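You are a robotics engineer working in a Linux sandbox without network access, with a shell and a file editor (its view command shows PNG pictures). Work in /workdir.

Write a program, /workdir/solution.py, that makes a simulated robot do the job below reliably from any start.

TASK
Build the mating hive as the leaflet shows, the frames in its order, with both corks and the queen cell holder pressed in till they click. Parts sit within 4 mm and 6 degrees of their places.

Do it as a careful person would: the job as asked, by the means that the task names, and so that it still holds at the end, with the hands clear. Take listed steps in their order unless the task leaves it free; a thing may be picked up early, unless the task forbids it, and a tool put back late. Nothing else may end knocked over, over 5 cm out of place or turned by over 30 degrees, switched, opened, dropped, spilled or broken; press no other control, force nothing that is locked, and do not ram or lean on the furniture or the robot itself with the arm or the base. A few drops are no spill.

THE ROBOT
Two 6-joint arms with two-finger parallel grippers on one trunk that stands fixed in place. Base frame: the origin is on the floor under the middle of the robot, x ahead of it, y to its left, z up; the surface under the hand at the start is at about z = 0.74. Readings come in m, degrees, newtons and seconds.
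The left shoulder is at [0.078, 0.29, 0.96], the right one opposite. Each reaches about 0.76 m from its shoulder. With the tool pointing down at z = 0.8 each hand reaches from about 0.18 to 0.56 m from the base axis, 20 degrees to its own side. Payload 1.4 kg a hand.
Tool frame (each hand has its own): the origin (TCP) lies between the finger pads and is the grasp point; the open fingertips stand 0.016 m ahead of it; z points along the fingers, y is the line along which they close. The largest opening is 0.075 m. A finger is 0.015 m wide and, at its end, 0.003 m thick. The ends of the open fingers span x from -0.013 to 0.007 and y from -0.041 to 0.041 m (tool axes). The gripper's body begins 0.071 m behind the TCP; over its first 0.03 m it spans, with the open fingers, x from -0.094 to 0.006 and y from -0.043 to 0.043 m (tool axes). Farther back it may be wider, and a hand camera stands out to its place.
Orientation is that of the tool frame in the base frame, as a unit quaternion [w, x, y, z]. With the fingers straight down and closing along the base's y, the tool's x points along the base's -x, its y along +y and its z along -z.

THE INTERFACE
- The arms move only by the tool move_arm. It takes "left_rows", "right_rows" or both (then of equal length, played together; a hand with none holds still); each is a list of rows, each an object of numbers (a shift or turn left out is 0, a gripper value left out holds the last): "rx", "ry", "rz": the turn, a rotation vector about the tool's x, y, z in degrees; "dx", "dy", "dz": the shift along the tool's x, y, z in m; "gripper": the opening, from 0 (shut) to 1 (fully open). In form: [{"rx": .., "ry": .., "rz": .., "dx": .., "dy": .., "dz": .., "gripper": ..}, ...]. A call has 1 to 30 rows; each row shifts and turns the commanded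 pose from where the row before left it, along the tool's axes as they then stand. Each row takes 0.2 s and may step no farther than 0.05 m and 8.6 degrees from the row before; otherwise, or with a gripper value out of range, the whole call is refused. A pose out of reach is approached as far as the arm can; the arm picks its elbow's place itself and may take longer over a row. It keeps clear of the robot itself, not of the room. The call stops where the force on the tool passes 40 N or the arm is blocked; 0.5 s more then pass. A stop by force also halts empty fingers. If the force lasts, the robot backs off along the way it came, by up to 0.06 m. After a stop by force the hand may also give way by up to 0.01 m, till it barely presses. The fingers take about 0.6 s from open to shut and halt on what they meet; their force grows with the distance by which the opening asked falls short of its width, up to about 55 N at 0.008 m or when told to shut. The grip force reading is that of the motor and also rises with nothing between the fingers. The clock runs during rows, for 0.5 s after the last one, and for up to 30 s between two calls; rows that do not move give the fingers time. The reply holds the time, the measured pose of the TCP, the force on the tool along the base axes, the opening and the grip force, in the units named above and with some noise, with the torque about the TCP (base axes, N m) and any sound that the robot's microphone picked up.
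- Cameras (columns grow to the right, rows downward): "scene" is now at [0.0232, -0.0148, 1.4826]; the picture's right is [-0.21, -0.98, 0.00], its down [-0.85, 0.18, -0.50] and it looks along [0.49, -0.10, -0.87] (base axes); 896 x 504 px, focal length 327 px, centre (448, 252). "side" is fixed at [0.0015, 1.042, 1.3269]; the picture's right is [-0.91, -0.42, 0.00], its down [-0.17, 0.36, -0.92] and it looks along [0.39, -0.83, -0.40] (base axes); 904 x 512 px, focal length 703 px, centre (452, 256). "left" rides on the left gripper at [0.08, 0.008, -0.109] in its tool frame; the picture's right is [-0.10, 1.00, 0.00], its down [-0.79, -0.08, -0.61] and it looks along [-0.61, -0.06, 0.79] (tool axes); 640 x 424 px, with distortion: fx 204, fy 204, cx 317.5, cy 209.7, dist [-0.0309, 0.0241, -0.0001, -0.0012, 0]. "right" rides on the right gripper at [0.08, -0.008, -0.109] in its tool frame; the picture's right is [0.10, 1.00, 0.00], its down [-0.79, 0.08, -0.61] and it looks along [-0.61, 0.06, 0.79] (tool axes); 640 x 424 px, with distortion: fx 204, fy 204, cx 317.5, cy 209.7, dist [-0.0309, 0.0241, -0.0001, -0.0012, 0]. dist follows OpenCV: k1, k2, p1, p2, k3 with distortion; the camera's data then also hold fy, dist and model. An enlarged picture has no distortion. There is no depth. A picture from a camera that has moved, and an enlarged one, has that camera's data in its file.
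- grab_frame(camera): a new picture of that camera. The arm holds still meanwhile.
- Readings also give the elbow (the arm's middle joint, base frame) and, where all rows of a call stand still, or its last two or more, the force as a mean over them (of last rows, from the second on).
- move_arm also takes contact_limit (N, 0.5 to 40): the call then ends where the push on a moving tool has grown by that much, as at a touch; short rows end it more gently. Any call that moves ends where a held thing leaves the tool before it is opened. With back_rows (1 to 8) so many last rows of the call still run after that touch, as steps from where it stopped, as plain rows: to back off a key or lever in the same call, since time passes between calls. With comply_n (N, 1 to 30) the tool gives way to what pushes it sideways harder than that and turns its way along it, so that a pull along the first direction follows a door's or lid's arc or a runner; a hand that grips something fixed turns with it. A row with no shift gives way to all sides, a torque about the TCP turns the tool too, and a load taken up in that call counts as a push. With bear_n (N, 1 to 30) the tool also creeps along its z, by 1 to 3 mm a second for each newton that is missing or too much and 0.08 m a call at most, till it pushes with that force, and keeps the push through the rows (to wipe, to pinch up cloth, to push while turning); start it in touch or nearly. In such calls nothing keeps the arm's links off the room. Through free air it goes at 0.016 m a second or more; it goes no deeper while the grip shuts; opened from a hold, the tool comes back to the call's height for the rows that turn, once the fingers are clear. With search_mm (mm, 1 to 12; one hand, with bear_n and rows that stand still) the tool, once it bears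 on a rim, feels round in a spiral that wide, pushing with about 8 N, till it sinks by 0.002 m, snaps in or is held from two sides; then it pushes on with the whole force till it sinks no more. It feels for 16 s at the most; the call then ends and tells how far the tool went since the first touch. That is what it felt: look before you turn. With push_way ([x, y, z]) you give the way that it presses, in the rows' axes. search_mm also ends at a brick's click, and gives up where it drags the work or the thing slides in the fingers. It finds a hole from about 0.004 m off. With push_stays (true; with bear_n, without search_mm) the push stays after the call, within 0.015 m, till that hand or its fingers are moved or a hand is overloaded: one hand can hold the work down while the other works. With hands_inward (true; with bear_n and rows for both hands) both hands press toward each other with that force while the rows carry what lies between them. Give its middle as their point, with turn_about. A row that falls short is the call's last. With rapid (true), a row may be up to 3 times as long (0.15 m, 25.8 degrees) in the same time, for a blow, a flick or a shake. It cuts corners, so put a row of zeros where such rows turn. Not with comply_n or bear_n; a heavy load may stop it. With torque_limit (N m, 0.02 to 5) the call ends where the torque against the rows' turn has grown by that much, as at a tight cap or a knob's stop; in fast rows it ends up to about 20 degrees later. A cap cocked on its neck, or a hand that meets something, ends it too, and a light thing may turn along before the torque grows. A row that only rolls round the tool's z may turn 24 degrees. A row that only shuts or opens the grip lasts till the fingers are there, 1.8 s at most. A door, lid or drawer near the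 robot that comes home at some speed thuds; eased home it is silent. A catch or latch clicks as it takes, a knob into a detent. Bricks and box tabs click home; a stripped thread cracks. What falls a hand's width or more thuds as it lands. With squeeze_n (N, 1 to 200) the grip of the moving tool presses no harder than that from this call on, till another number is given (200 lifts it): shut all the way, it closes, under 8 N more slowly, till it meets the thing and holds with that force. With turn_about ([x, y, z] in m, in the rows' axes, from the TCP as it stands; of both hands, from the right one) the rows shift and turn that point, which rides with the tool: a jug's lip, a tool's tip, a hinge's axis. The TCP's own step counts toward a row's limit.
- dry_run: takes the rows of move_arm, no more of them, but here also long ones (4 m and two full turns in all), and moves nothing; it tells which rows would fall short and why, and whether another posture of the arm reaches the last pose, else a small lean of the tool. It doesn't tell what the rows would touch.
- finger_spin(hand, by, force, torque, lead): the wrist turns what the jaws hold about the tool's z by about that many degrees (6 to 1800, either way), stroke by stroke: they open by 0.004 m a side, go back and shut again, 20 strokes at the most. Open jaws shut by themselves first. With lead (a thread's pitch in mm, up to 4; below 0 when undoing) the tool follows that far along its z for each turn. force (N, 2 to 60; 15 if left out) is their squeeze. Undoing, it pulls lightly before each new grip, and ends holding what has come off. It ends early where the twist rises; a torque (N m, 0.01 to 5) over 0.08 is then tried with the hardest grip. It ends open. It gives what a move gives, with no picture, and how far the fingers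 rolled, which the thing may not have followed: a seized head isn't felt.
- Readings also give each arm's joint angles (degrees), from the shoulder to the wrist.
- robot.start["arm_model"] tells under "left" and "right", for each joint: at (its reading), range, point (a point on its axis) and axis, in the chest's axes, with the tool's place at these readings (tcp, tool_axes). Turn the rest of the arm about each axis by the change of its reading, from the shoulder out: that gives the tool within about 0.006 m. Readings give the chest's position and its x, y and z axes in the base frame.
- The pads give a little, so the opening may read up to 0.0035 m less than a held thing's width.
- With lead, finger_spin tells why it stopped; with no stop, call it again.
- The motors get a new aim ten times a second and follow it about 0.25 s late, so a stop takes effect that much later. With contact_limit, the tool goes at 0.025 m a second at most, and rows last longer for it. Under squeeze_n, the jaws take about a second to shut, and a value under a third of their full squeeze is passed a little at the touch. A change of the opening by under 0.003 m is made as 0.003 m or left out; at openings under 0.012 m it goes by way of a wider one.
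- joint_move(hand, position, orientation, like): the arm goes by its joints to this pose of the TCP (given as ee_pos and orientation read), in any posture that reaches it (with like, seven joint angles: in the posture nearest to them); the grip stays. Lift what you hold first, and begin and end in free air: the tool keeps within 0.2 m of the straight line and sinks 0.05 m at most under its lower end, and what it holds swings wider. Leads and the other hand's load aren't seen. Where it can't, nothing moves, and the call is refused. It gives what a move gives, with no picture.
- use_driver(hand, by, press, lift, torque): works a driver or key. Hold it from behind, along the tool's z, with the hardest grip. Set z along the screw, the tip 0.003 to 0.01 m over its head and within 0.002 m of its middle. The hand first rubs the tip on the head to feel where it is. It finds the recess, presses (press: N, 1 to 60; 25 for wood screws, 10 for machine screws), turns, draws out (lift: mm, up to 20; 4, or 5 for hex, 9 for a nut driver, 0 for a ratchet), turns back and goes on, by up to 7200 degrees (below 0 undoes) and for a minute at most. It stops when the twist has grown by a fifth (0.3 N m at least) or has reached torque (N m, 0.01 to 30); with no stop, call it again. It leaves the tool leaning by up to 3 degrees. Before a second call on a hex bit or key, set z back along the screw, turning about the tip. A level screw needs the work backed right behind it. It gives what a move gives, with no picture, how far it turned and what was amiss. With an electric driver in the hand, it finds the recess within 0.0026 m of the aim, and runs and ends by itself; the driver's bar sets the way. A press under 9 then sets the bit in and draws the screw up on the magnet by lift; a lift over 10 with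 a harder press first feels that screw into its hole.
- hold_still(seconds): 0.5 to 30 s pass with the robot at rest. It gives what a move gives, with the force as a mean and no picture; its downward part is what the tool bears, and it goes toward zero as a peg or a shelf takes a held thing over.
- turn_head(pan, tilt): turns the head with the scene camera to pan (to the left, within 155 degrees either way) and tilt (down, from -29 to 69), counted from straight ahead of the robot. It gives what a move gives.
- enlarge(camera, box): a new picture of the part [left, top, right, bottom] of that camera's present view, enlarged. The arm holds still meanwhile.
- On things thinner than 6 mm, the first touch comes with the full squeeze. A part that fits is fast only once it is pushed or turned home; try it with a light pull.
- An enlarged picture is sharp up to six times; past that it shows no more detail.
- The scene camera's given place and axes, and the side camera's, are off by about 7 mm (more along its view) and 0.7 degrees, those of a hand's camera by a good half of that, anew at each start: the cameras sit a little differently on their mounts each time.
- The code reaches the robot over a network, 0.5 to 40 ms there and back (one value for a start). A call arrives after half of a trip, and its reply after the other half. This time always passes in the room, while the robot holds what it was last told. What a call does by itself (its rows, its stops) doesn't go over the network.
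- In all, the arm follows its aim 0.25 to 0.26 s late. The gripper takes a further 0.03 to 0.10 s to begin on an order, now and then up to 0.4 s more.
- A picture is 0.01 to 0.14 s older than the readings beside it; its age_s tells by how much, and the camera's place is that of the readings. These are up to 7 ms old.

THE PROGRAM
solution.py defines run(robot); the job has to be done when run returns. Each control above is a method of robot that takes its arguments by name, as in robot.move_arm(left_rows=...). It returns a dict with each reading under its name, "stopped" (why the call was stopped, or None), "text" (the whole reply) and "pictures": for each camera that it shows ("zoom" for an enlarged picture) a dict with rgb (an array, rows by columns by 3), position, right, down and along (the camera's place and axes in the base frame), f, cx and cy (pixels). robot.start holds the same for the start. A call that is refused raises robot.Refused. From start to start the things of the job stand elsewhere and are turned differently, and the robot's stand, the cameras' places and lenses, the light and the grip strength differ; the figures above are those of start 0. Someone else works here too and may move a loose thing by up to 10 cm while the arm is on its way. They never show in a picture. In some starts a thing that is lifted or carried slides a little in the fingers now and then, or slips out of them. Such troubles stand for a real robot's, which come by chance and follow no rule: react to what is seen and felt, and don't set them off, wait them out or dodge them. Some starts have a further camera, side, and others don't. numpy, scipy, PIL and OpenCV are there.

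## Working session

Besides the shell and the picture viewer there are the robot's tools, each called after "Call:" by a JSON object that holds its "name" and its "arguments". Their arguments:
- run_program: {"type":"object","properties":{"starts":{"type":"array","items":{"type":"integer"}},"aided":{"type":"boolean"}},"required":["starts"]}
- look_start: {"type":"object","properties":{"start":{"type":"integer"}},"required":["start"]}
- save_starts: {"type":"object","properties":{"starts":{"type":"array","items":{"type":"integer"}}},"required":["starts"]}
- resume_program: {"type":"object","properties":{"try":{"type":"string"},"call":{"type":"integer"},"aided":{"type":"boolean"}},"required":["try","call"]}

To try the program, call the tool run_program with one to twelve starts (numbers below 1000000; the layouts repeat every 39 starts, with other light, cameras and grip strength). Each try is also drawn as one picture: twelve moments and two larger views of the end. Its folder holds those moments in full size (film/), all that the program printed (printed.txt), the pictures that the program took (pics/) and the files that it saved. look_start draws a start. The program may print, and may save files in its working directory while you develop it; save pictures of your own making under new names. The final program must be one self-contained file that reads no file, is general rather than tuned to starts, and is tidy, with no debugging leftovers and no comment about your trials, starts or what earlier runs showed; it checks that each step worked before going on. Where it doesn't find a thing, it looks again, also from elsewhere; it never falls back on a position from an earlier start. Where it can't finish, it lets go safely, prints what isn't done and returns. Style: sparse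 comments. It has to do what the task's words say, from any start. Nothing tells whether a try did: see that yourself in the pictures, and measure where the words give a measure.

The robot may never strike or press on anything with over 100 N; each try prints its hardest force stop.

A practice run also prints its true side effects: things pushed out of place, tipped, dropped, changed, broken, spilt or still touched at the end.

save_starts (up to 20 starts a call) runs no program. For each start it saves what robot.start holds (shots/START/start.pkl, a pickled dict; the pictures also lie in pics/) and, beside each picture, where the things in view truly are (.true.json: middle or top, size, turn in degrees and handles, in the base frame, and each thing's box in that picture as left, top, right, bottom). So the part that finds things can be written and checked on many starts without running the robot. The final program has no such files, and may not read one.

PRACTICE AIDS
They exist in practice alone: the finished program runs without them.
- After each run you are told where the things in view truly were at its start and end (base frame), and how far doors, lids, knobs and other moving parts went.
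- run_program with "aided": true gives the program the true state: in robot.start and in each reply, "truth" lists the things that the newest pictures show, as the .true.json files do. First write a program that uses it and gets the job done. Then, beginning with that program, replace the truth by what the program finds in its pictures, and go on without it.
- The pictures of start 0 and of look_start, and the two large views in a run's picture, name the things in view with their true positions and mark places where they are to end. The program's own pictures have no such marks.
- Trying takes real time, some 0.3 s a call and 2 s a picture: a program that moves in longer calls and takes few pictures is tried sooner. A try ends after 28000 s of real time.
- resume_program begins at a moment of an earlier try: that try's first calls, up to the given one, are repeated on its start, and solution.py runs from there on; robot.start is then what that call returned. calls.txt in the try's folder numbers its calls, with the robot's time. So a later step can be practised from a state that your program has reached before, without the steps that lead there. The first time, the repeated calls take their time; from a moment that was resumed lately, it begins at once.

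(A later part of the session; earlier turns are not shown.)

```bash
cd /workdir; cat src/d_see.py src/e_find.py
```

```text
# ---------------------------------------------------------------- pictures

TABLE_Z = 0.74
BANDS = (7, 11, 17)
TONE = np.array([[0.25, 0.25, 0.25], [1.0, -1.0, 0.0], [0.4, 0.4, -0.8]], np.float32)


def tone(rgb):
    """Brightness and two colour axes, on a log scale."""
    return np.log(np.asarray(rgb, np.float32) + 25) @ TONE.T


class View:
    """A picture without distortion and the pose of its camera (x right, y down, z along)."""

    def __init__(self, pic):
        self.f, self.c = float(pic['f']), np.array([pic['cx'], pic['cy']], float) - 0.5
        self.rgb = np.ascontiguousarray(pic['rgb'], np.uint8)
        if pic.get('dist') is not None:
            K = np.array([[self.f, 0, self.c[0]], [0, self.f, self.c[1]], [0, 0, 1]])
            self.rgb = cv2.undistort(self.rgb, K, np.array(pic['dist'], float))
        self.size = np.array(self.rgb.shape[1::-1])
        self.told = tool_pose(pic['position'], pic['along'], np.array(pic['down'], float))
        self.T, self.close = self.told, bool(self.told[2, 3] < 1.3)
        self.soft = cv2.GaussianBlur(self.rgb.astype(np.float32), (0, 0), 0.8)

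    def pixels(self, local):
        return local[..., :2] / np.maximum(local[..., 2:], 1e-3) * self.f + self.c

    def project(self, pts):
        return self.pixels(carry(inv(self.T), pts))

    def rays(self, uv):
        uv = np.asarray(uv, float)
        return np.concatenate([(uv - self.c) / self.f, np.ones(uv.shape[:-1] + (1,))], -1)

    def on_level(self, uv, z):
        d = self.rays(uv) @ self.T[:3, :3].T
        return self.T[:3, 3] + d * ((z - self.T[2, 3]) / d[..., 2:])

    def inside(self, uv, rim=3):
        return np.all((uv >= rim) & (uv <= self.size - 1 - rim), -1)

    def cast(self, uv, things):
        """What the rays through these pixels meet first: depth, index of the thing, index of the paint, expected tone."""
        rays = self.rays(uv)
        depth, who = np.full(len(uv), np.inf), np.full(len(uv), -1)
        paint, up = np.zeros(len(uv), int), np.ones(len(uv))
        for k, thing in enumerate(things):
            M = inv(self.T) @ thing.T
            shape = thing.shape
            local = carry(M, shape.corners)
            px = self.pixels(local)
            low, high = np.minimum.reduceat(px, shape.first[:-1]), np.maximum.reduceat(px, shape.first[:-1])
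            ahead = np.maximum.reduceat(local[:, 2], shape.first[:-1]) > 0.01
            some = np.flatnonzero(np.all((uv >= px.min(0)) & (uv <= px.max(0)), 1))
            if not len(some):
                continue
            u, v = uv[some].T
            eye, dirs = inv(M)[:3, 3], rays[some] @ M[:3, :3]
            for j in np.flatnonzero(ahead & np.all((high >= 0) & (low <= self.size), 1)):
                pick = np.flatnonzero((u >= low[j, 0]) & (u <= high[j, 0]) & (v >= low[j, 1]) & (v <= high[j, 1]))
                if not len(pick):
                    continue
                solid = shape.solids[j]
                slope = dirs[pick] @ solid.planes[:, :3].T
                t = -(solid.planes[:, :3] @ eye + solid.planes[:, 3]) / np.where(slope == 0, 1e-12, slope)
                enter = np.where(slope < 0, t, -np.inf)
                face, near = enter.argmax(1), enter.max(1)
                hit = (near < np.where(slope >= 0, t, np.inf).min(1)) & (near > 0) & (near < depth[some[pick]])
                i = some[pick[hit]]
                depth[i], who[i], paint[i] = near[hit], k, solid.paint
                up[i] = solid.planes[face[hit], :3] @ thing.T[2, :3]
        up = np.clip(up, -0.3, 1)[:, None]
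        return depth, who, paint, TONES[paint, 0] * up + TONES[paint, 1] * (1 - up)


class Edges:
    """The visible edge points of some things in a view, and how well the picture fits them at each offset."""

    def __init__(self, view, things, hiders, reach, most):
        self.view = view
        rows = []
        for k, thing in enumerate(things):
            s, M = thing.shape, inv(view.T) @ thing.T
            sight = inv(M)[:3, 3] - s.pts
            f1, f2 = np.sum(sight * s.n1, 1) > 0, np.sum(sight * s.n2, 1) > 0
            local = carry(M, s.pts)
            uv = view.pixels(local)
            along = view.pixels(local + 0.1 * MM * s.dirs @ M[:3, :3].T) - uv
            pace = np.linalg.norm(along, axis=1) * 10 + 1e-9
            i = np.flatnonzero(np.where(s.smooth, f1 != f2, f1 | f2) & (local[:, 2] > 0.02) & view.inside(uv, 4)
                               & (s.rank < pace / 2.5))
            rank = s.rank[i] / pace[i]
            i = i[np.argsort(rank)[:most]]
            rows.append((np.full(len(i), k), i, local[i], uv[i], along[i] * 10 / pace[i, None]))
        who, index, local, uv, along = [np.concatenate(c) for c in zip(*rows)]
        normal = along[:, ::-1] * [-1, 1]
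        n = len(uv)
        self.uv = uv
        if not n:
            return
        probes = np.vstack([uv] + [uv + s * d * normal for d in (1.6,) + BANDS * view.close for s in (-1, 1)])
        depth, hit, _, colour = view.cast(probes, list(things) + list(hiders))
        depth, hit, colour = depth.reshape(-1, n), hit.reshape(-1, n), colour.reshape(-1, n, 3)
        step = colour[2] - colour[1]
        size = np.linalg.norm(step, axis=1)
        jump = np.abs(np.minimum(depth[1], 9) - np.minimum(depth[2], 9)) > 0.008
        clear = (depth[0] > local[:, 2] - 0.6 * MM) & np.all((depth[1:3] > local[:, 2] - 0.01) | (hit[1:3] == who), 0)
        same = (hit[3:].reshape(-1, 2, n) == hit[1:3]) & (hit[1:3] >= 0) & (np.abs(colour[3:].reshape(-1, 2, n, 3) - colour[1:3]).max(-1) < 0.01)
        ahead = view.rays(uv) @ view.T[2, :3] < -0.1
        blind = view.close & np.any(hit[1:3] < 0, 0) & ~(ahead & np.all(np.abs(view.on_level(uv, TABLE_Z)[:, :2] - (0.45, -0.2)) < (0.3, 0.6), 1))
        keep = clear & ((size > 0.06) | jump) & (carry(view.T, local)[:, 2] > TABLE_Z - 0.02)
        self.who, self.index, self.local = who[keep], index[keep], local[keep]
        self.uv, self.normal, self.along = uv[keep], normal[keep], along[keep]
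        self.step, self.flat = (step * ~blind[:, None])[keep], np.cumprod(same, 0).sum(0)[:, keep]
        self.trust = np.clip(size / 0.25 + 0.6 * jump * view.close, 0.3, 1)[keep]
        self.reach = int(reach)
        if len(self.uv):
            self.measure()

    def measure(self):
        t = np.arange(-self.reach - 3, self.reach + 4, dtype=np.float32)
        line = (self.uv[:, None] + t[:, None] * self.normal[:, None]).astype(np.float32)
        strip = 0
        for s in (-1.5, 0, 1.5):
            m = line + (s * self.along[:, None]).astype(np.float32)
            strip = strip + cv2.remap(self.view.soft, m[..., 0], m[..., 1], cv2.INTER_LINEAR, borderMode=cv2.BORDER_REPLICATE) / 3
        shade = tone(strip)
        self.slope = np.linalg.norm(strip[:, 4:-2] - strip[:, 2:-4], axis=2)
        step = shade[:, 5:-1] - shade[:, 1:-5]
        size = np.linalg.norm(step, axis=2)
        want = self.step[:, None] + X * np.clip(step[..., :1] - self.step[:, None, :1], -0.25, 0.25) * self.view.close
        agree = np.sum(step * want, 2) / (size * np.linalg.norm(want, axis=2) + 1e-6)
        want = np.linalg.norm(self.step, axis=1)[:, None]
        agree = np.where(want > 0.06, 0.08 + 0.92 * np.clip(agree + 0.1, 0, 1) ** 2, 0.7)
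        peak = self.slope >= ndimage.maximum_filter1d(self.slope, 3, axis=1)
        peak[:, [0, -1]] = False
        half = 0.03 + 0.25 * want
        clutter = np.zeros(self.slope.shape, np.float32)
        for k, band in enumerate(BANDS):
            for s, flat in zip((-1, 1), self.flat):
                kernel = (s * np.arange(-band, band + 1) > 3) & (np.abs(np.arange(-band, band + 1)) < band - 1)
                clutter = np.maximum(clutter, cv2.dilate(self.slope, kernel[None].astype(np.uint8)) * (flat == k + 1)[:, None])
        self.score = peak * agree * size ** 2 / (size ** 2 + half ** 2) * self.slope / (self.slope + 5) / (1 + (clutter / (0.6 * self.slope + 6)) ** 2)

    def pull(self):
        """How far each point moves across its edge (pixels) per metre that it shifts in the room."""
        z = self.local[:, 2:]
        g = np.hstack([self.normal, -np.sum(self.normal * self.local[:, :2], 1, keepdims=True) / z]) * self.view.f / z
        return g @ self.view.T[:3, :3].T

    def match(self, offset, width):
        """The best edge near the given offsets: its offset and score."""
        t = np.arange(-self.reach, self.reach + 1)
        rows = np.arange(len(offset))
        k = np.clip((self.score / (1 + ((t - offset[:, None]) / width) ** 2)).argmax(1), 1, len(t) - 2)
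        a, b, c = [self.slope[rows, k + d] for d in (-1, 0, 1)]
        return t[k] + np.clip((a - c) / np.minimum(2 * (a - 2 * b + c), -1e-6), -0.6, 0.6), self.score[rows, k]


def leeway(mm, degrees, axes=None):
    """The ways (shift, turn) in which a pose may be off, as columns of one standard deviation."""
    R = np.eye(3) if axes is None else axes[:3, :3]
    sigma = np.r_[np.broadcast_to(mm, 3) * MM, np.radians(np.broadcast_to(degrees, 3))]
    return (np.kron(np.eye(2), R) * sigma)[:, sigma > 0]


def motion(twist, pivot):
    R = rot(twist[3:])
    return pose(pivot + twist[:3] - R @ pivot, R)


class Unknown:
    """Things, or cameras, that are off by one common rigid motion about a pivot."""

    def __init__(self, members, pivot, ways):
        self.members, self.pivot, self.ways = list(members), np.array(pivot, float), ways
        self.start = [m.T for m in members]
        self.x, self.doubt = np.zeros(ways.shape[1]), ways @ ways.T

    def leave(self, member):
        kept = [(m, T) for m, T in zip(self.members, self.start) if m is not member]
        self.members, self.start = [m for m, _ in kept], [T for _, T in kept]

    def set(self, x):
        self.x = x
        M = motion(self.ways @ x, self.pivot)
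        for m, T in zip(self.members, self.start):
            m.T = M @ T

    def effect(self, edges, things):
        g, pts = edges.pull(), carry(edges.view.T, edges.local)
        J = np.hstack([g, np.cross(pts - self.pivot - self.ways[:3] @ self.x, g)]) @ self.ways
        if edges.view in self.members:
            return -J
        return J * np.isin(edges.who, [k for k, t in enumerate(things) if t in self.members])[:, None]


def hunt(sets, J, x, rng):
    """A wide search for the unknowns, on the edge scores at hand."""
    reach = max(e.reach for e in sets)
    score = np.vstack([np.pad(e.score * e.trust[:, None], ((0, 0), (reach - e.reach,) * 2)) for e in sets]).astype(np.float32)
    rows = np.arange(len(score))[:, None] * (2 * reach + 1)
    strength, basis = np.linalg.eigh(J.T @ J / len(J))
    strength = np.sqrt(np.maximum(strength, 1e-9))
    tries = rng.standard_normal((len(x), 1500)) * rng.uniform(0.2, 1.4, 1500) - x[:, None]
    tries[:, 0] = 0
    width = max(1.5, reach / 5)
    while True:
        wide = cv2.GaussianBlur(cv2.dilate(score, np.ones((1, 2 * int(width / 2) + 1))), (0, 1), width / 2)
        wide -= 0.7 * wide.mean(1, keepdims=True)
        wide[:, [0, -1]] = 0
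        k = np.clip(J.astype(np.float32) @ tries.astype(np.float32) + (reach + 0.5), 0, 2 * reach).astype(np.int32)
        worth = wide.ravel()[k + rows].sum(0) / (len(J) + 25) - 0.002 * np.sum((tries + x[:, None]) ** 2, 0)
        best = tries[:, np.argsort(-worth)[:24]]
        if width < 1.2:
            return best[:, 0]
        spread = np.minimum(0.45 * width / strength, 0.5)[:, None]
        tries = np.tile(best, 25) + basis @ (spread * rng.standard_normal((len(x), 600)) * rng.uniform(0.2, 1, 600))
        tries[:, :24] = best
        width *= 0.75


def merit_of(shares):
    shares = np.array(list(shares.values())).reshape(-1, 2)
    return shares[:, 0] @ shares[:, 1] / (shares[:, 1].sum() + 8)


def fit(views, things, hiders, unknowns, most=500, wide=True, tries=1):
    """Moves the unknowns till the things' edges lie on the pictures' edges. Returns each thing's share of matched edge."""
    results, start = [], [u.x for u in unknowns]
    for seed in range(tries):
        for u, x in zip(unknowns, start):
            u.set(x)
        shares = descend(views, things, hiders, unknowns, most, wide and seed != 1, np.random.default_rng(seed))
        results.append((merit_of(shares) - 0.004 * sum(u.x @ u.x for u in unknowns), shares, [(u.x, u.doubt) for u in unknowns]))
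        if results[-1][0] > 0.75:
            break
    _, shares, states = max(results, key=lambda r: r[0])
    for u, (x, u.doubt) in zip(unknowns, states):
        u.set(x)
    return shares


def descend(views, things, hiders, unknowns, most, wide, rng):
    cuts = np.cumsum([len(u.x) for u in unknowns])[:-1]
    share = {t: (0.0, 0) for t in things}
    for stage in range(0 if wide else 1, 3 if things else 0):
        sets = [Edges(v, things, hiders, 6, most // 2 if stage == 0 else most) for v in views]
        sets = [e for e in sets if len(e.uv) > 4]
        if not sets:
            break
        Js = [np.hstack([u.effect(e, things) for u in unknowns]) for e in sets]
        J, x = np.vstack(Js), np.concatenate([u.x for u in unknowns])
        dx = np.zeros(len(x))
        if stage == 0:
            for e, Je in zip(sets, Js):
                e.reach = int(np.clip(2.5 * np.percentile(np.linalg.norm(Je, axis=1), 85), 6, 90))
                e.measure()
            dx = hunt(sets, J, x, rng)
        trust = np.concatenate([e.trust for e in sets])
        for width in (2.5, 1.8, 1.2, 1.0, 1.0):
            found, score = np.hstack([e.match(Je @ dx, 1.5 * width) for e, Je in zip(sets, Js)])
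            miss = found - J @ dx
            w = 0.6 * trust * score / (1 + (miss / width) ** 2) ** 2
            H = (J.T * w) @ J + np.eye(len(x))
            dx = dx + np.linalg.solve(H, J.T @ (w * miss) - x - dx)
        spread = np.linalg.inv(H)
        for u, i in zip(unknowns, np.split(np.arange(len(x)), cuts)):
            u.set((x + dx)[i])
            u.doubt = u.ways @ spread[np.ix_(i, i)] @ u.ways.T
        who = np.concatenate([e.who for e in sets])
        good = np.minimum(score / 0.4, 1) * (np.abs(found - J @ dx) < 1.6)
        share = {t: (np.sum((good * trust)[who == k]) / (np.sum(trust[who == k]) + 1e-6), int(np.sum(who == k)))
                 for k, t in enumerate(things)}
    return share


def mosaic(pics):
    """One picture made of enlarged tiles of the same camera."""
    f = pics[0]['f']
    boxes = np.array([np.array([-p['cx'], -p['cy'], p['rgb'].shape[1] - p['cx'], p['rgb'].shape[0] - p['cy']]) * f / p['f'] for p in pics])
    low, high = np.ceil(boxes[:, :2].min(0)), np.floor(boxes[:, 2:].max(0))
    size = tuple(int(v) for v in high - low)
    rgb = np.zeros(size[::-1] + (3,), np.uint8)
    for p, box in zip(pics, boxes):
        k = f / p['f']
        M = np.column_stack([k * np.eye(2), box[:2] - low + (k - 1) / 2])
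        cv2.warpAffine(p['rgb'], M, size, rgb, cv2.INTER_CUBIC, cv2.BORDER_TRANSPARENT)
    return View({**pics[0], 'rgb': rgb, 'cx': -low[0], 'cy': -low[1]})


# ---------------------------------------------------------------- finding things

REGION = np.array([[0.1, -0.95], [0.95, 0.5]])


def in_region(p):
    return np.all((p[..., :2] > REGION[0]) & (p[..., :2] < REGION[1]), -1)


class Colours:
    """How much more each pixel of a shrunken view looks like each paint than like the table."""

    def __init__(self, view, known):
        self.view = view
        self.step = max(1, int(view.f / 400), int(view.f * 0.0015 / (view.T[2, 3] - TABLE_Z)))
        w, h = view.size // self.step
        self.tone = tone(cv2.resize(view.rgb[:h * self.step, :w * self.step], (w, h), interpolation=cv2.INTER_AREA))
        self.uv = (np.stack(np.meshgrid(np.arange(w), np.arange(h)), -1) + 0.5) * self.step - 0.5
        self.ground = view.on_level(self.uv, TABLE_Z)
        self.open = (view.rays(self.uv) @ view.T[2, :3] < -0.1) & (view.rgb[::self.step, ::self.step].max(2)[:h, :w] > 0)
        self.open[[0, -1]] = self.open[:, [0, -1]] = False
        self.cover(known)
        near = self.open & in_region(self.ground) & (np.linalg.norm(self.tone[..., 1:] - (0.19, 0.21), axis=2) < 0.12)
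        self.tone -= np.median(self.tone[near], 0) if near.sum() > 50 else np.array([3.57, 0.19, 0.21], np.float32)
        self.maps = {}

    def cover(self, things):
        mask = np.ones(self.open.shape, np.uint8)
        for thing in things:
            local = carry(inv(self.view.T) @ thing.T, thing.shape.corners)
            px = (self.view.pixels(local) + 0.5) / self.step - 0.5
            for a, b in zip(thing.shape.first, thing.shape.first[1:]):
                if local[a:b, 2].max() > 0.01:
                    cv2.fillConvexPoly(mask, cv2.convexHull(np.round(px[a:b].clip(-2e4, 2e4)).astype(np.int32)), 0)
        self.open &= mask > 0

    def like(self, paint):
        if paint not in self.maps:
            if PAINTS[paint] == 'any':
                like = np.max([self.like(PAINTS.index(p)) for p in ('red', 'yellow', 'green', 'blue')], 0)
            else:
                top, flank = TONES[paint].astype(np.float32)
                scale = 1 / np.array([0.22] + [0.05 + 0.14 * np.linalg.norm(top[1:] + flank[1:]) / 2] * 2, np.float32)
                d, way = (self.tone - top) * scale, (flank - top) * scale
                s = np.clip(d @ way / (way @ way + 1e-6), -0.4, 1.2)
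                like = 1 / (1 + np.sum((d - s[..., None] * way) ** 2, 2) / 2) ** 2
            if PAINTS[paint] == 'paper':
                like = cv2.morphologyEx(like, cv2.MORPH_CLOSE, np.ones((int(0.055 * self.view.f / self.step),) * 2))
            self.maps[paint] = like
        return self.maps[paint]

    def odds(self, paint):
        like = self.like(paint)
        return np.where(self.open, 1.5 * like / (like + self.like(0) + 0.15) - 0.5, 0)

    def index(self, pts):
        h, w = self.open.shape
        px = ((self.view.project(pts) + 0.5) / self.step).astype(np.int32)
        return px[..., 1].clip(0, h - 1) * w + px[..., 0].clip(0, w - 1)


def turned_about_z(pts, angle):
    c, s = np.cos(angle)[..., None], np.sin(angle)[..., None]
    return np.stack([c * pts[..., 0] - s * pts[..., 1], s * pts[..., 0] + c * pts[..., 1], pts[..., 2] + 0 * c], -1)


def templates(view, group, rng, turns, count=110):
    """For each turn of a group to the line of sight: points on what is seen of it, their paints, and points just outside."""
    corners = np.vstack([carry(t.T, t.shape.corners) for t in group])
    middle = view.on_level(view.c, TABLE_Z) if view.T[2, 2] < -0.5 else np.r_[view.T[:2, 3] + 0.2 * view.T[:2, 2], TABLE_Z]
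    sight = np.arctan2(*(middle - view.T[:3, 3])[1::-1])
    points, paints, areas = [], [], []
    for k in range(turns):
        T = pose(middle, rot(Z * (sight + 2 * np.pi * k / turns)))
        px = view.project(carry(T, corners))
        pace = np.sqrt(np.prod(np.ptp(px, axis=0)) / 700)
        grid = np.stack(np.meshgrid(*[np.arange(a - 2 * pace, b + 2 * pace, pace) for a, b in zip(px.min(0), px.max(0))]), -1)
        uv = grid.reshape(-1, 2) + rng.uniform(-0.3, 0.3, (grid.size // 2, 2)) * pace
        depth, who, paint, _ = view.cast(uv, [Thing('', t.shape, T @ t.T) for t in group])
        seen = (who >= 0).reshape(grid.shape[:2])
        rim = np.flatnonzero(ndimage.binary_dilation(seen, iterations=2) & ~seen)
        on = np.flatnonzero(seen)
        weight = np.bincount(paint[on])[paint[on]] ** -0.5
        on, rim = rng.choice(on, count, p=weight / weight.sum()), rng.choice(rim, count // 2)
        points.append(carry(inv(T), np.vstack([carry(view.T, view.rays(uv[on]) * depth[on, None]), view.on_level(uv[rim], TABLE_Z)])))
        paints.append(paint[on])
        areas.append(seen.sum() * pace ** 2)
    return np.array(points), np.array(paints), np.array(areas) / max(areas)


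def propose(colours, group, rng, allowed, most=4, turns=16):
    """The places on the table (score, pose) where a group of things, given about the origin, fits the colours best."""
    view = colours.view
    points, paints, areas = templates(view, group, rng, turns)
    used, paints = np.unique(paints, return_inverse=True)
    paints = paints.reshape(turns, -1)
    odds = np.array([colours.odds(p).ravel() for p in used], np.float32)
    main = np.bincount(paints.ravel()).argmax()
    count, size = paints.shape[1], np.ptp(points[..., :2])

    def judge(x):
        k = np.round((x[:, 2] - np.arctan2(x[:, 1] - view.T[1, 3], x[:, 0] - view.T[0, 3])) * turns / (2 * np.pi)).astype(int) % turns
        i = colours.index(turned_about_z(points[k], x[:, 2]) + np.c_[x[:, :2], np.full(len(x), TABLE_Z)][:, None])
        score = odds[paints[k], i[:, :count]].mean(1) - 0.6 * odds[main, i[:, count:]].clip(0).mean(1)
        return np.where(in_region(x) & allowed(x), score * areas[k] ** 0.3, -1)

    def seeds(paint, n):
        weight = odds[paint].clip(0).astype(float) ** 2 * in_region(colours.ground).ravel()
        weight = weight / (cv2.blur(weight.reshape(colours.open.shape), (31, 31)).ravel().clip(0) + 0.1) + 1e-12
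        uv = colours.uv.reshape(-1, 2)[rng.choice(len(weight), n, p=weight / weight.sum())]
        k, j = np.array(np.nonzero(paints == paint))[:, rng.integers(np.sum(paints == paint), size=n)]
        p = view.on_level(uv, TABLE_Z + points[k, j, 2:])
        yaw = np.arctan2(p[:, 1] - view.T[1, 3], p[:, 0] - view.T[0, 3]) + (k + rng.uniform(-0.5, 0.5, n)) * 2 * np.pi / turns
        return np.c_[p[:, :2] - turned_about_z(points[k, j][:, None], yaw)[:, 0, :2], yaw]

    x = np.vstack([seeds(paint, int(12000 * n / paints.size)) for paint, n in enumerate(np.bincount(paints.ravel())) if n > 0.15 * paints.size])
    x = x[np.argsort(~allowed(x), kind='stable')[:max(500, np.sum(allowed(x)))]]
    for keep, spread in ((60, 0.1), (40, 0.06), (24, 0.035), (12, 0.02), (8, 0.012), (most, 0)):
        score, best = judge(x), []
        free = score.copy()
        for _ in range(keep):
            best.append(free.argmax())
            d = x - x[best[-1]]
            free[(np.hypot(d[:, 0], d[:, 1]) < 0.25 * size) & (np.cos(d[:, 2]) > 0.8)] = -9
        x = x[best]
        if spread:
            x = np.vstack([x, np.repeat(x, 40, 0) + rng.standard_normal((40 * keep, 3)) * spread * (size, size, 3)])
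    return [(s, pose((a, b, TABLE_Z), rot(Z * c))) for s, (a, b, c) in zip(score[best], x)]


def lying(shape, up):
    """A shape's pose on the ground at the origin with one of its own directions upward."""
    up = unit(up)
    R = tool_pose((0, 0, 0), up, Y if abs(up[1]) < 0.9 else Z).T
    middle = carry(R, shape.centre)
    return pose((-middle[0], -middle[1], -carry(R, shape.corners)[:, 2].min()), R)


def sight_axes(view, p):
    return tool_pose(p, p - view.T[:3, 3], view.T[:3, 1])


def anywhere(x):
    return x[:, 0] < 0.78


def around(p, radius):
    return lambda x: np.linalg.norm(x[:, :2] - p[:2], axis=1) < radius


def find(colours, groups, hiders, allowed=anywhere, lean=0.5, good=0.85):
    """Where one of some groups is in the view, fitted to its edges: (merit, things)."""
    best = (0.0, None)
    for seed in range(4):
        rng = np.random.default_rng(seed)
        guesses = sorted(((s, k, T) for k, g in enumerate(groups) for s, T in propose(colours, g, rng, allowed)), key=lambda g: -g[0])
        for score, k, T in guesses[:1 + 3 * len(groups)]:
            if score < max(0.05, 0.5 * guesses[0][0]):
                break
            things = [Thing(t.name, t.shape, T @ t.T) for t in groups[k]]
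            centre, slack = things[0].centre, max(3.0, 70 * things[0].shape.radius)
            ways = np.hstack([leeway((slack, slack, 4 + lean / 3), 0, sight_axes(colours.view, centre)), leeway(0, (lean, lean, 4))])
            merit = merit_of(fit([colours.view], things, hiders, [Unknown(things, centre, ways)], 150)) + 0.5 * score
            if merit > best[0]:
                best = merit, things
        if best[0] > good:
            break
    return best
```

```bash
cd /workdir; cp -r src src_old4; cat ed.py; cat t_dry.py; cat t_world.py; cat lg.sh; cat par.sh; cat t_plan.py | head -40; ls runs | tail -15; ls ws | head -30
```

```text
def sub(f,a,b):
    f=f if '.' in f else next(x for x in __import__('glob').glob('src/%s_*.py'%f))
    s=open(f).read(); assert s.count(a)==1,(f,s.count(a),a); open(f,'w').write(s.replace(a,b))
def between(f,a,b,new):
    f=f if '.' in f else next(x for x in __import__('glob').glob('src/%s_*.py'%f))
    s=open(f).read(); i=s.index(a); j=s.index(b,i+1) if b else len(s); open(f,'w').write(s[:i]+new+s[j:])
"""t_dry.py starts [first last] : kinematic run of the executor on saved worlds"""
exec(open('t_plan.py').read().split("if __name__")[0])
import traceback
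class R:
    start=pickle.load(open('shots/3/start.pkl','rb')); Refused=KeyboardInterrupt
ST={'calls':0,'pics':0}
def play(self,qs,extra=(STILL,),**o):
    ST['calls']+=(len(qs)+len(extra)+29)//30
    if len(qs): self.aim=self.q=qs[-1]
    for e in extra:
        if 'gripper' in e: self.width=max(e['gripper']*0.075,getattr(self,'expect',0) if e['gripper']==0 and self.opening or self.load is not None else 0)
    if o: self.aim=self.q=self.solve(shifted(self.T,-0.01*Z))[0][0]
    self.update(); self.clicked|=bool(o) and 'search_mm' not in o
Arm.play=play
def look(self,arm,pts,target=None,*a,**k):
    ST['pics']+=1
    return {t:(1,100) for t in self.world.things}
Hands.look=look
def overview(self,*a):
    for a in self.arms: self.park(a)
Hands.overview=overview; World.review=lambda *a:None
def scan(self,names):
    for t in self.world.things: t.sure=True
Builder.scan=scan
_co=Builder.close_on
def close_on(self,arm,part,hold,*a,**k):
    arm.expect=hold.width; return _co(self,arm,part,hold,*a,**k)
Builder.close_on=close_on
_pl=Planner.plan;OUT=[]
def plan(self,*a,**k):
    global name
    name=self.name; p=_pl(self,*a,**k)
    if 'easy' not in [f.name for f in traceback.extract_stack()]: OUT.append(desc(p))
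    return p
Planner.plan=plan
_fe=Builder.fetch
def fetch(self,part,p):
    OUT.append('FETCH %s %s->%s %s h%.1f'%(part.name,(part.centre[:2]*1e3).round(),(p.S[:2,3]*1e3).round(),desc(p),p.hold.cost)); return _fe(self,part,p)
Builder.fetch=fetch
_be=Slider.best
def best(s,*a):
    p=_be(s,*a);OUT.append(str(p.kind));return p
Slider.best=best
_sh=Builder.shove
def shove(self,t,h,g):
    T=t.T;r=_sh(self,t,h,g)
    OUT.append('SHOVE %s %s %s %+.0fdeg %.1f>%.1f'%(t.name,(T[:2,3]*1e3).round(),((t.T-T)[:2,3]*1e3).round(),np.degrees(rotvec(t.T@inv(T))[2]),h(T[None])[0],h(t.T[None])[0]) if r else 'noshove %s'%t.name);return r
Builder.shove=shove
_ro=route;RT=[]
def route(*a):
    t=time.time();r=_ro(*a);RT.append((time.time()-t,len(r)));return r
def mk(s):
    b=Builder(R); b.world=mkworld(s); b.first_place=b.world['hive'].T
    for a in b.arms: a.q=a.aim=PARKED; a.update()
    return b
if __name__=='__main__':
  for s in map(int,sys.argv[1].split(',')):
    b=mk(s);hive=b.world['hive'];print('== start',s,hive.T[:2,3].round(3))
    for k,(nm,P) in [(-1,('prepare',None))]+list(enumerate(STEPS)):
        t0=time.time();OUT.clear();ST.update(calls=0,pics=0);err=''
        if k>=0 and not [t for t in b.world.things if t.name==nm and not t.home]: continue
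        try:
            if len(sys.argv)>2 and k>=0 and not int(sys.argv[2])<=k<=int(sys.argv[3]): raise KeyError
            b.step(nm,P) if k>=0 else b.prepare()
        except (Snag,KeyError) as e:
            err='FAIL %s @%s'%(e,[f.name for f in traceback.extract_tb(e.__traceback__)][2:]) if isinstance(e,Snag) else None
            part=k>=0 and (next((a.load for a in b.arms if a.load),None) or [t for t in b.world.things if t.name==nm and not t.home][0])
            for a in b.arms: a.load=None; a.q=a.aim=PARKED; a.update()
            if part: part.T=hive.T@P;part.base=hive;part.home=True
        if k==18 and "m" in os.environ: print(__import__("resource").getrusage(0).ru_maxrss>>10,"MB")
        if err or err=='' and ('v' in os.environ or any(o[:5] in('FETCH','SHOVE') for o in OUT)): print('%-14s'%nm,' > '.join(OUT),ST['calls'],ST['pics'],'%.0fs'%(time.time()-t0),err,flush=True)
exec(open('t_col.py').read().split('\nif __name__')[0])
os.makedirs('ws',exist_ok=True)
for s in map(int,sys.argv[1].split(',')):
    v=mos(s);t0=time.time();w=World();w.survey(v);w.search(v)
    tr=truth(s);err=[min((t.centre-o.centre for o in w.known() if o.name==t.name),key=np.linalg.norm,default=np.ones(3)) for t in tr]
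    h=w['hive'].T;lf=(inv(h)@w['leaflet'].T)
    print(s,'hive',(h[:2,3]*1e3).round(),round(yaw_of(h)),'err',(np.mean(err,0)*1e3).round(1),(np.std(err,0)*1e3).round(1),'missing',w.missing(),'unsure',[t.name for t in w.known() if not t.sure],'%.0fs'%(time.time()-t0),flush=True)
    pickle.dump([(t.name,t.T,t.base and t.base.name,t.sure) for t in w.things],open('ws/%d.pkl'%s,'wb'));w.top();np.save('ws/%d.npy'%s,w.table)
    cv2.polylines(v.rgb,[v.project(np.c_[w.table,np.full(len(w.table),.74)]).astype(np.int32)],True,(255,255,0),4)
    Image.fromarray(draw(v,w.known(),most=500)).save('ws/%d.jpg'%s,quality=90)
#!/bin/bash
# lg.sh run [from to] : summary, or details between call numbers
if [ -z "$2" ]; then grep -E 'STEP|RECOVER|REVIEW|INSERTED|STOPPED|TEXT|SKIPPED|END|NOTE|BEAR|FAILED|Error' runs/$1/log.txt | sed -E 's/np.float64//g; s/([0-9]\.[0-9]{4})[0-9]+/\1/g; s/array//g' | cut -c1-${W:-170}
else awk -v a=$2 -v b=$3 '$1>=a && $1<=b' runs/$1/log.txt | sed -E 's/ +/ /g; s/\[ /[/g; s/ \]/]/g; s/-0\. /0 /g; s/-0\.\]/0]/g; s/\. / /g; s/ [0-9.]+s$//' | cut -c1-${W:-170}; fi
#!/bin/bash
# par.sh script listA listB [args]
s=$1;a=$2;b=$3;shift 3
OMP_NUM_THREADS=1 python3 $s $a "$@" > /tmp/a.txt 2>&1 & OMP_NUM_THREADS=1 python3 $s $b "$@" > /tmp/b.txt 2>&1; wait; cat /tmp/a.txt /tmp/b.txt | sed -E 's/ +/ /g; s/\[ /[/g; s/\. / /g; s/\.\]/]/g'
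exec(open('dev2.py').read())
WS={int(f[3:-4]):pickle.load(open(f,'rb')) for f in glob.glob('ws/*.pkl')}
def mkworld(s):
    w=World();w.things=[Thing(n,SHAPES[n],T) for n,T,b,sure in WS[s]]
    for t,(n,T,b,sure) in zip(w.things,WS[s]): t.base=w[b] if b else None
    w.table=np.load('ws/%d.npy'%s)
    return w
def gs(h):
    G=h.G;p=carry(G,[0,0,0.008])*1e3
    return '(%d,%d,%d)%s'%(*np.round(p),'xyz'[np.abs(G[:3,1]).argmax()])
def desc(p):
    if not np.isfinite(p.cost): return 'NONE'
    T=p.S@p.hold.G
    return '%s%s %s %.1f'%(p.chain.hand[0].upper(),gs(p.hold),p.kind,p.cost)+(' t%d r%d'%(np.degrees(np.arccos(-T[2,2])),p.chain.solve(pose(way_in(name)[-1])@T)[1][0]) if p.kind=='place' else '')
if __name__=='__main__':
  for s in map(int,sys.argv[1].split(',')):
    w=mkworld(s);chains=[Chain(h) for h in HANDS];hive=w['hive'];print('== start',s,hive.T[:2,3])
    for name,P in STEPS:
        t0=time.time();cands=[t for t in w.things if t.name==name and t.base is not hive]
        if not cands: continue
        part=cands[0]
        if len(sys.argv)<3 or any(k in name for k in sys.argv[2].split(',')):
          pl=Planner(chains,w.room([part]),name,alike(name,hive.T@P),way_in(name),w.top())
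          st=pl.picks(part.T,way_out(part));out=[]
          for _ in range(4):
            p=pl.plan(st);out.append(desc(p))
            if p.kind=='hand over': st={p.taker:Holds([p.take.G],[p.take.width],[p.take.opening],[0])}
            elif p.kind=='set down': st=pl.picks(p.S,[0.03*Z])
            else: break
            if not np.isfinite(p.cost): break
          if out==['NONE']: out.append('picks %s ends %s'%([len(h) for h in st.values()],[np.isfinite(pl.rate(c,grips(name),pl.places,pl.way_in).min(1)).sum() for c in chains]))
          print('%-14s'%name,' > '.join(out),'%.1fs'%(time.time()-t0),flush=True)
        part.T=hive.T@P;part.base=hive
013_start15
013_start16
013_start17
013_start18
013_start19
014_start0
014_start15
014_start17
014_start18
014_start2
014_start3
014_start5
014_start6
014_start8
014_start9
0.jpg
0.npy
0.pkl
1.jpg
1.npy
1.pkl
10.jpg
10.npy
10.pkl
11.jpg
11.npy
11.pkl
12.jpg
12.npy
12.pkl
13.jpg
13.npy
13.pkl
14.jpg
14.npy
14.pkl
15.jpg
15.npy
15.pkl
16.jpg
16.npy
16.pkl
17.jpg
17.npy
17.pkl
```

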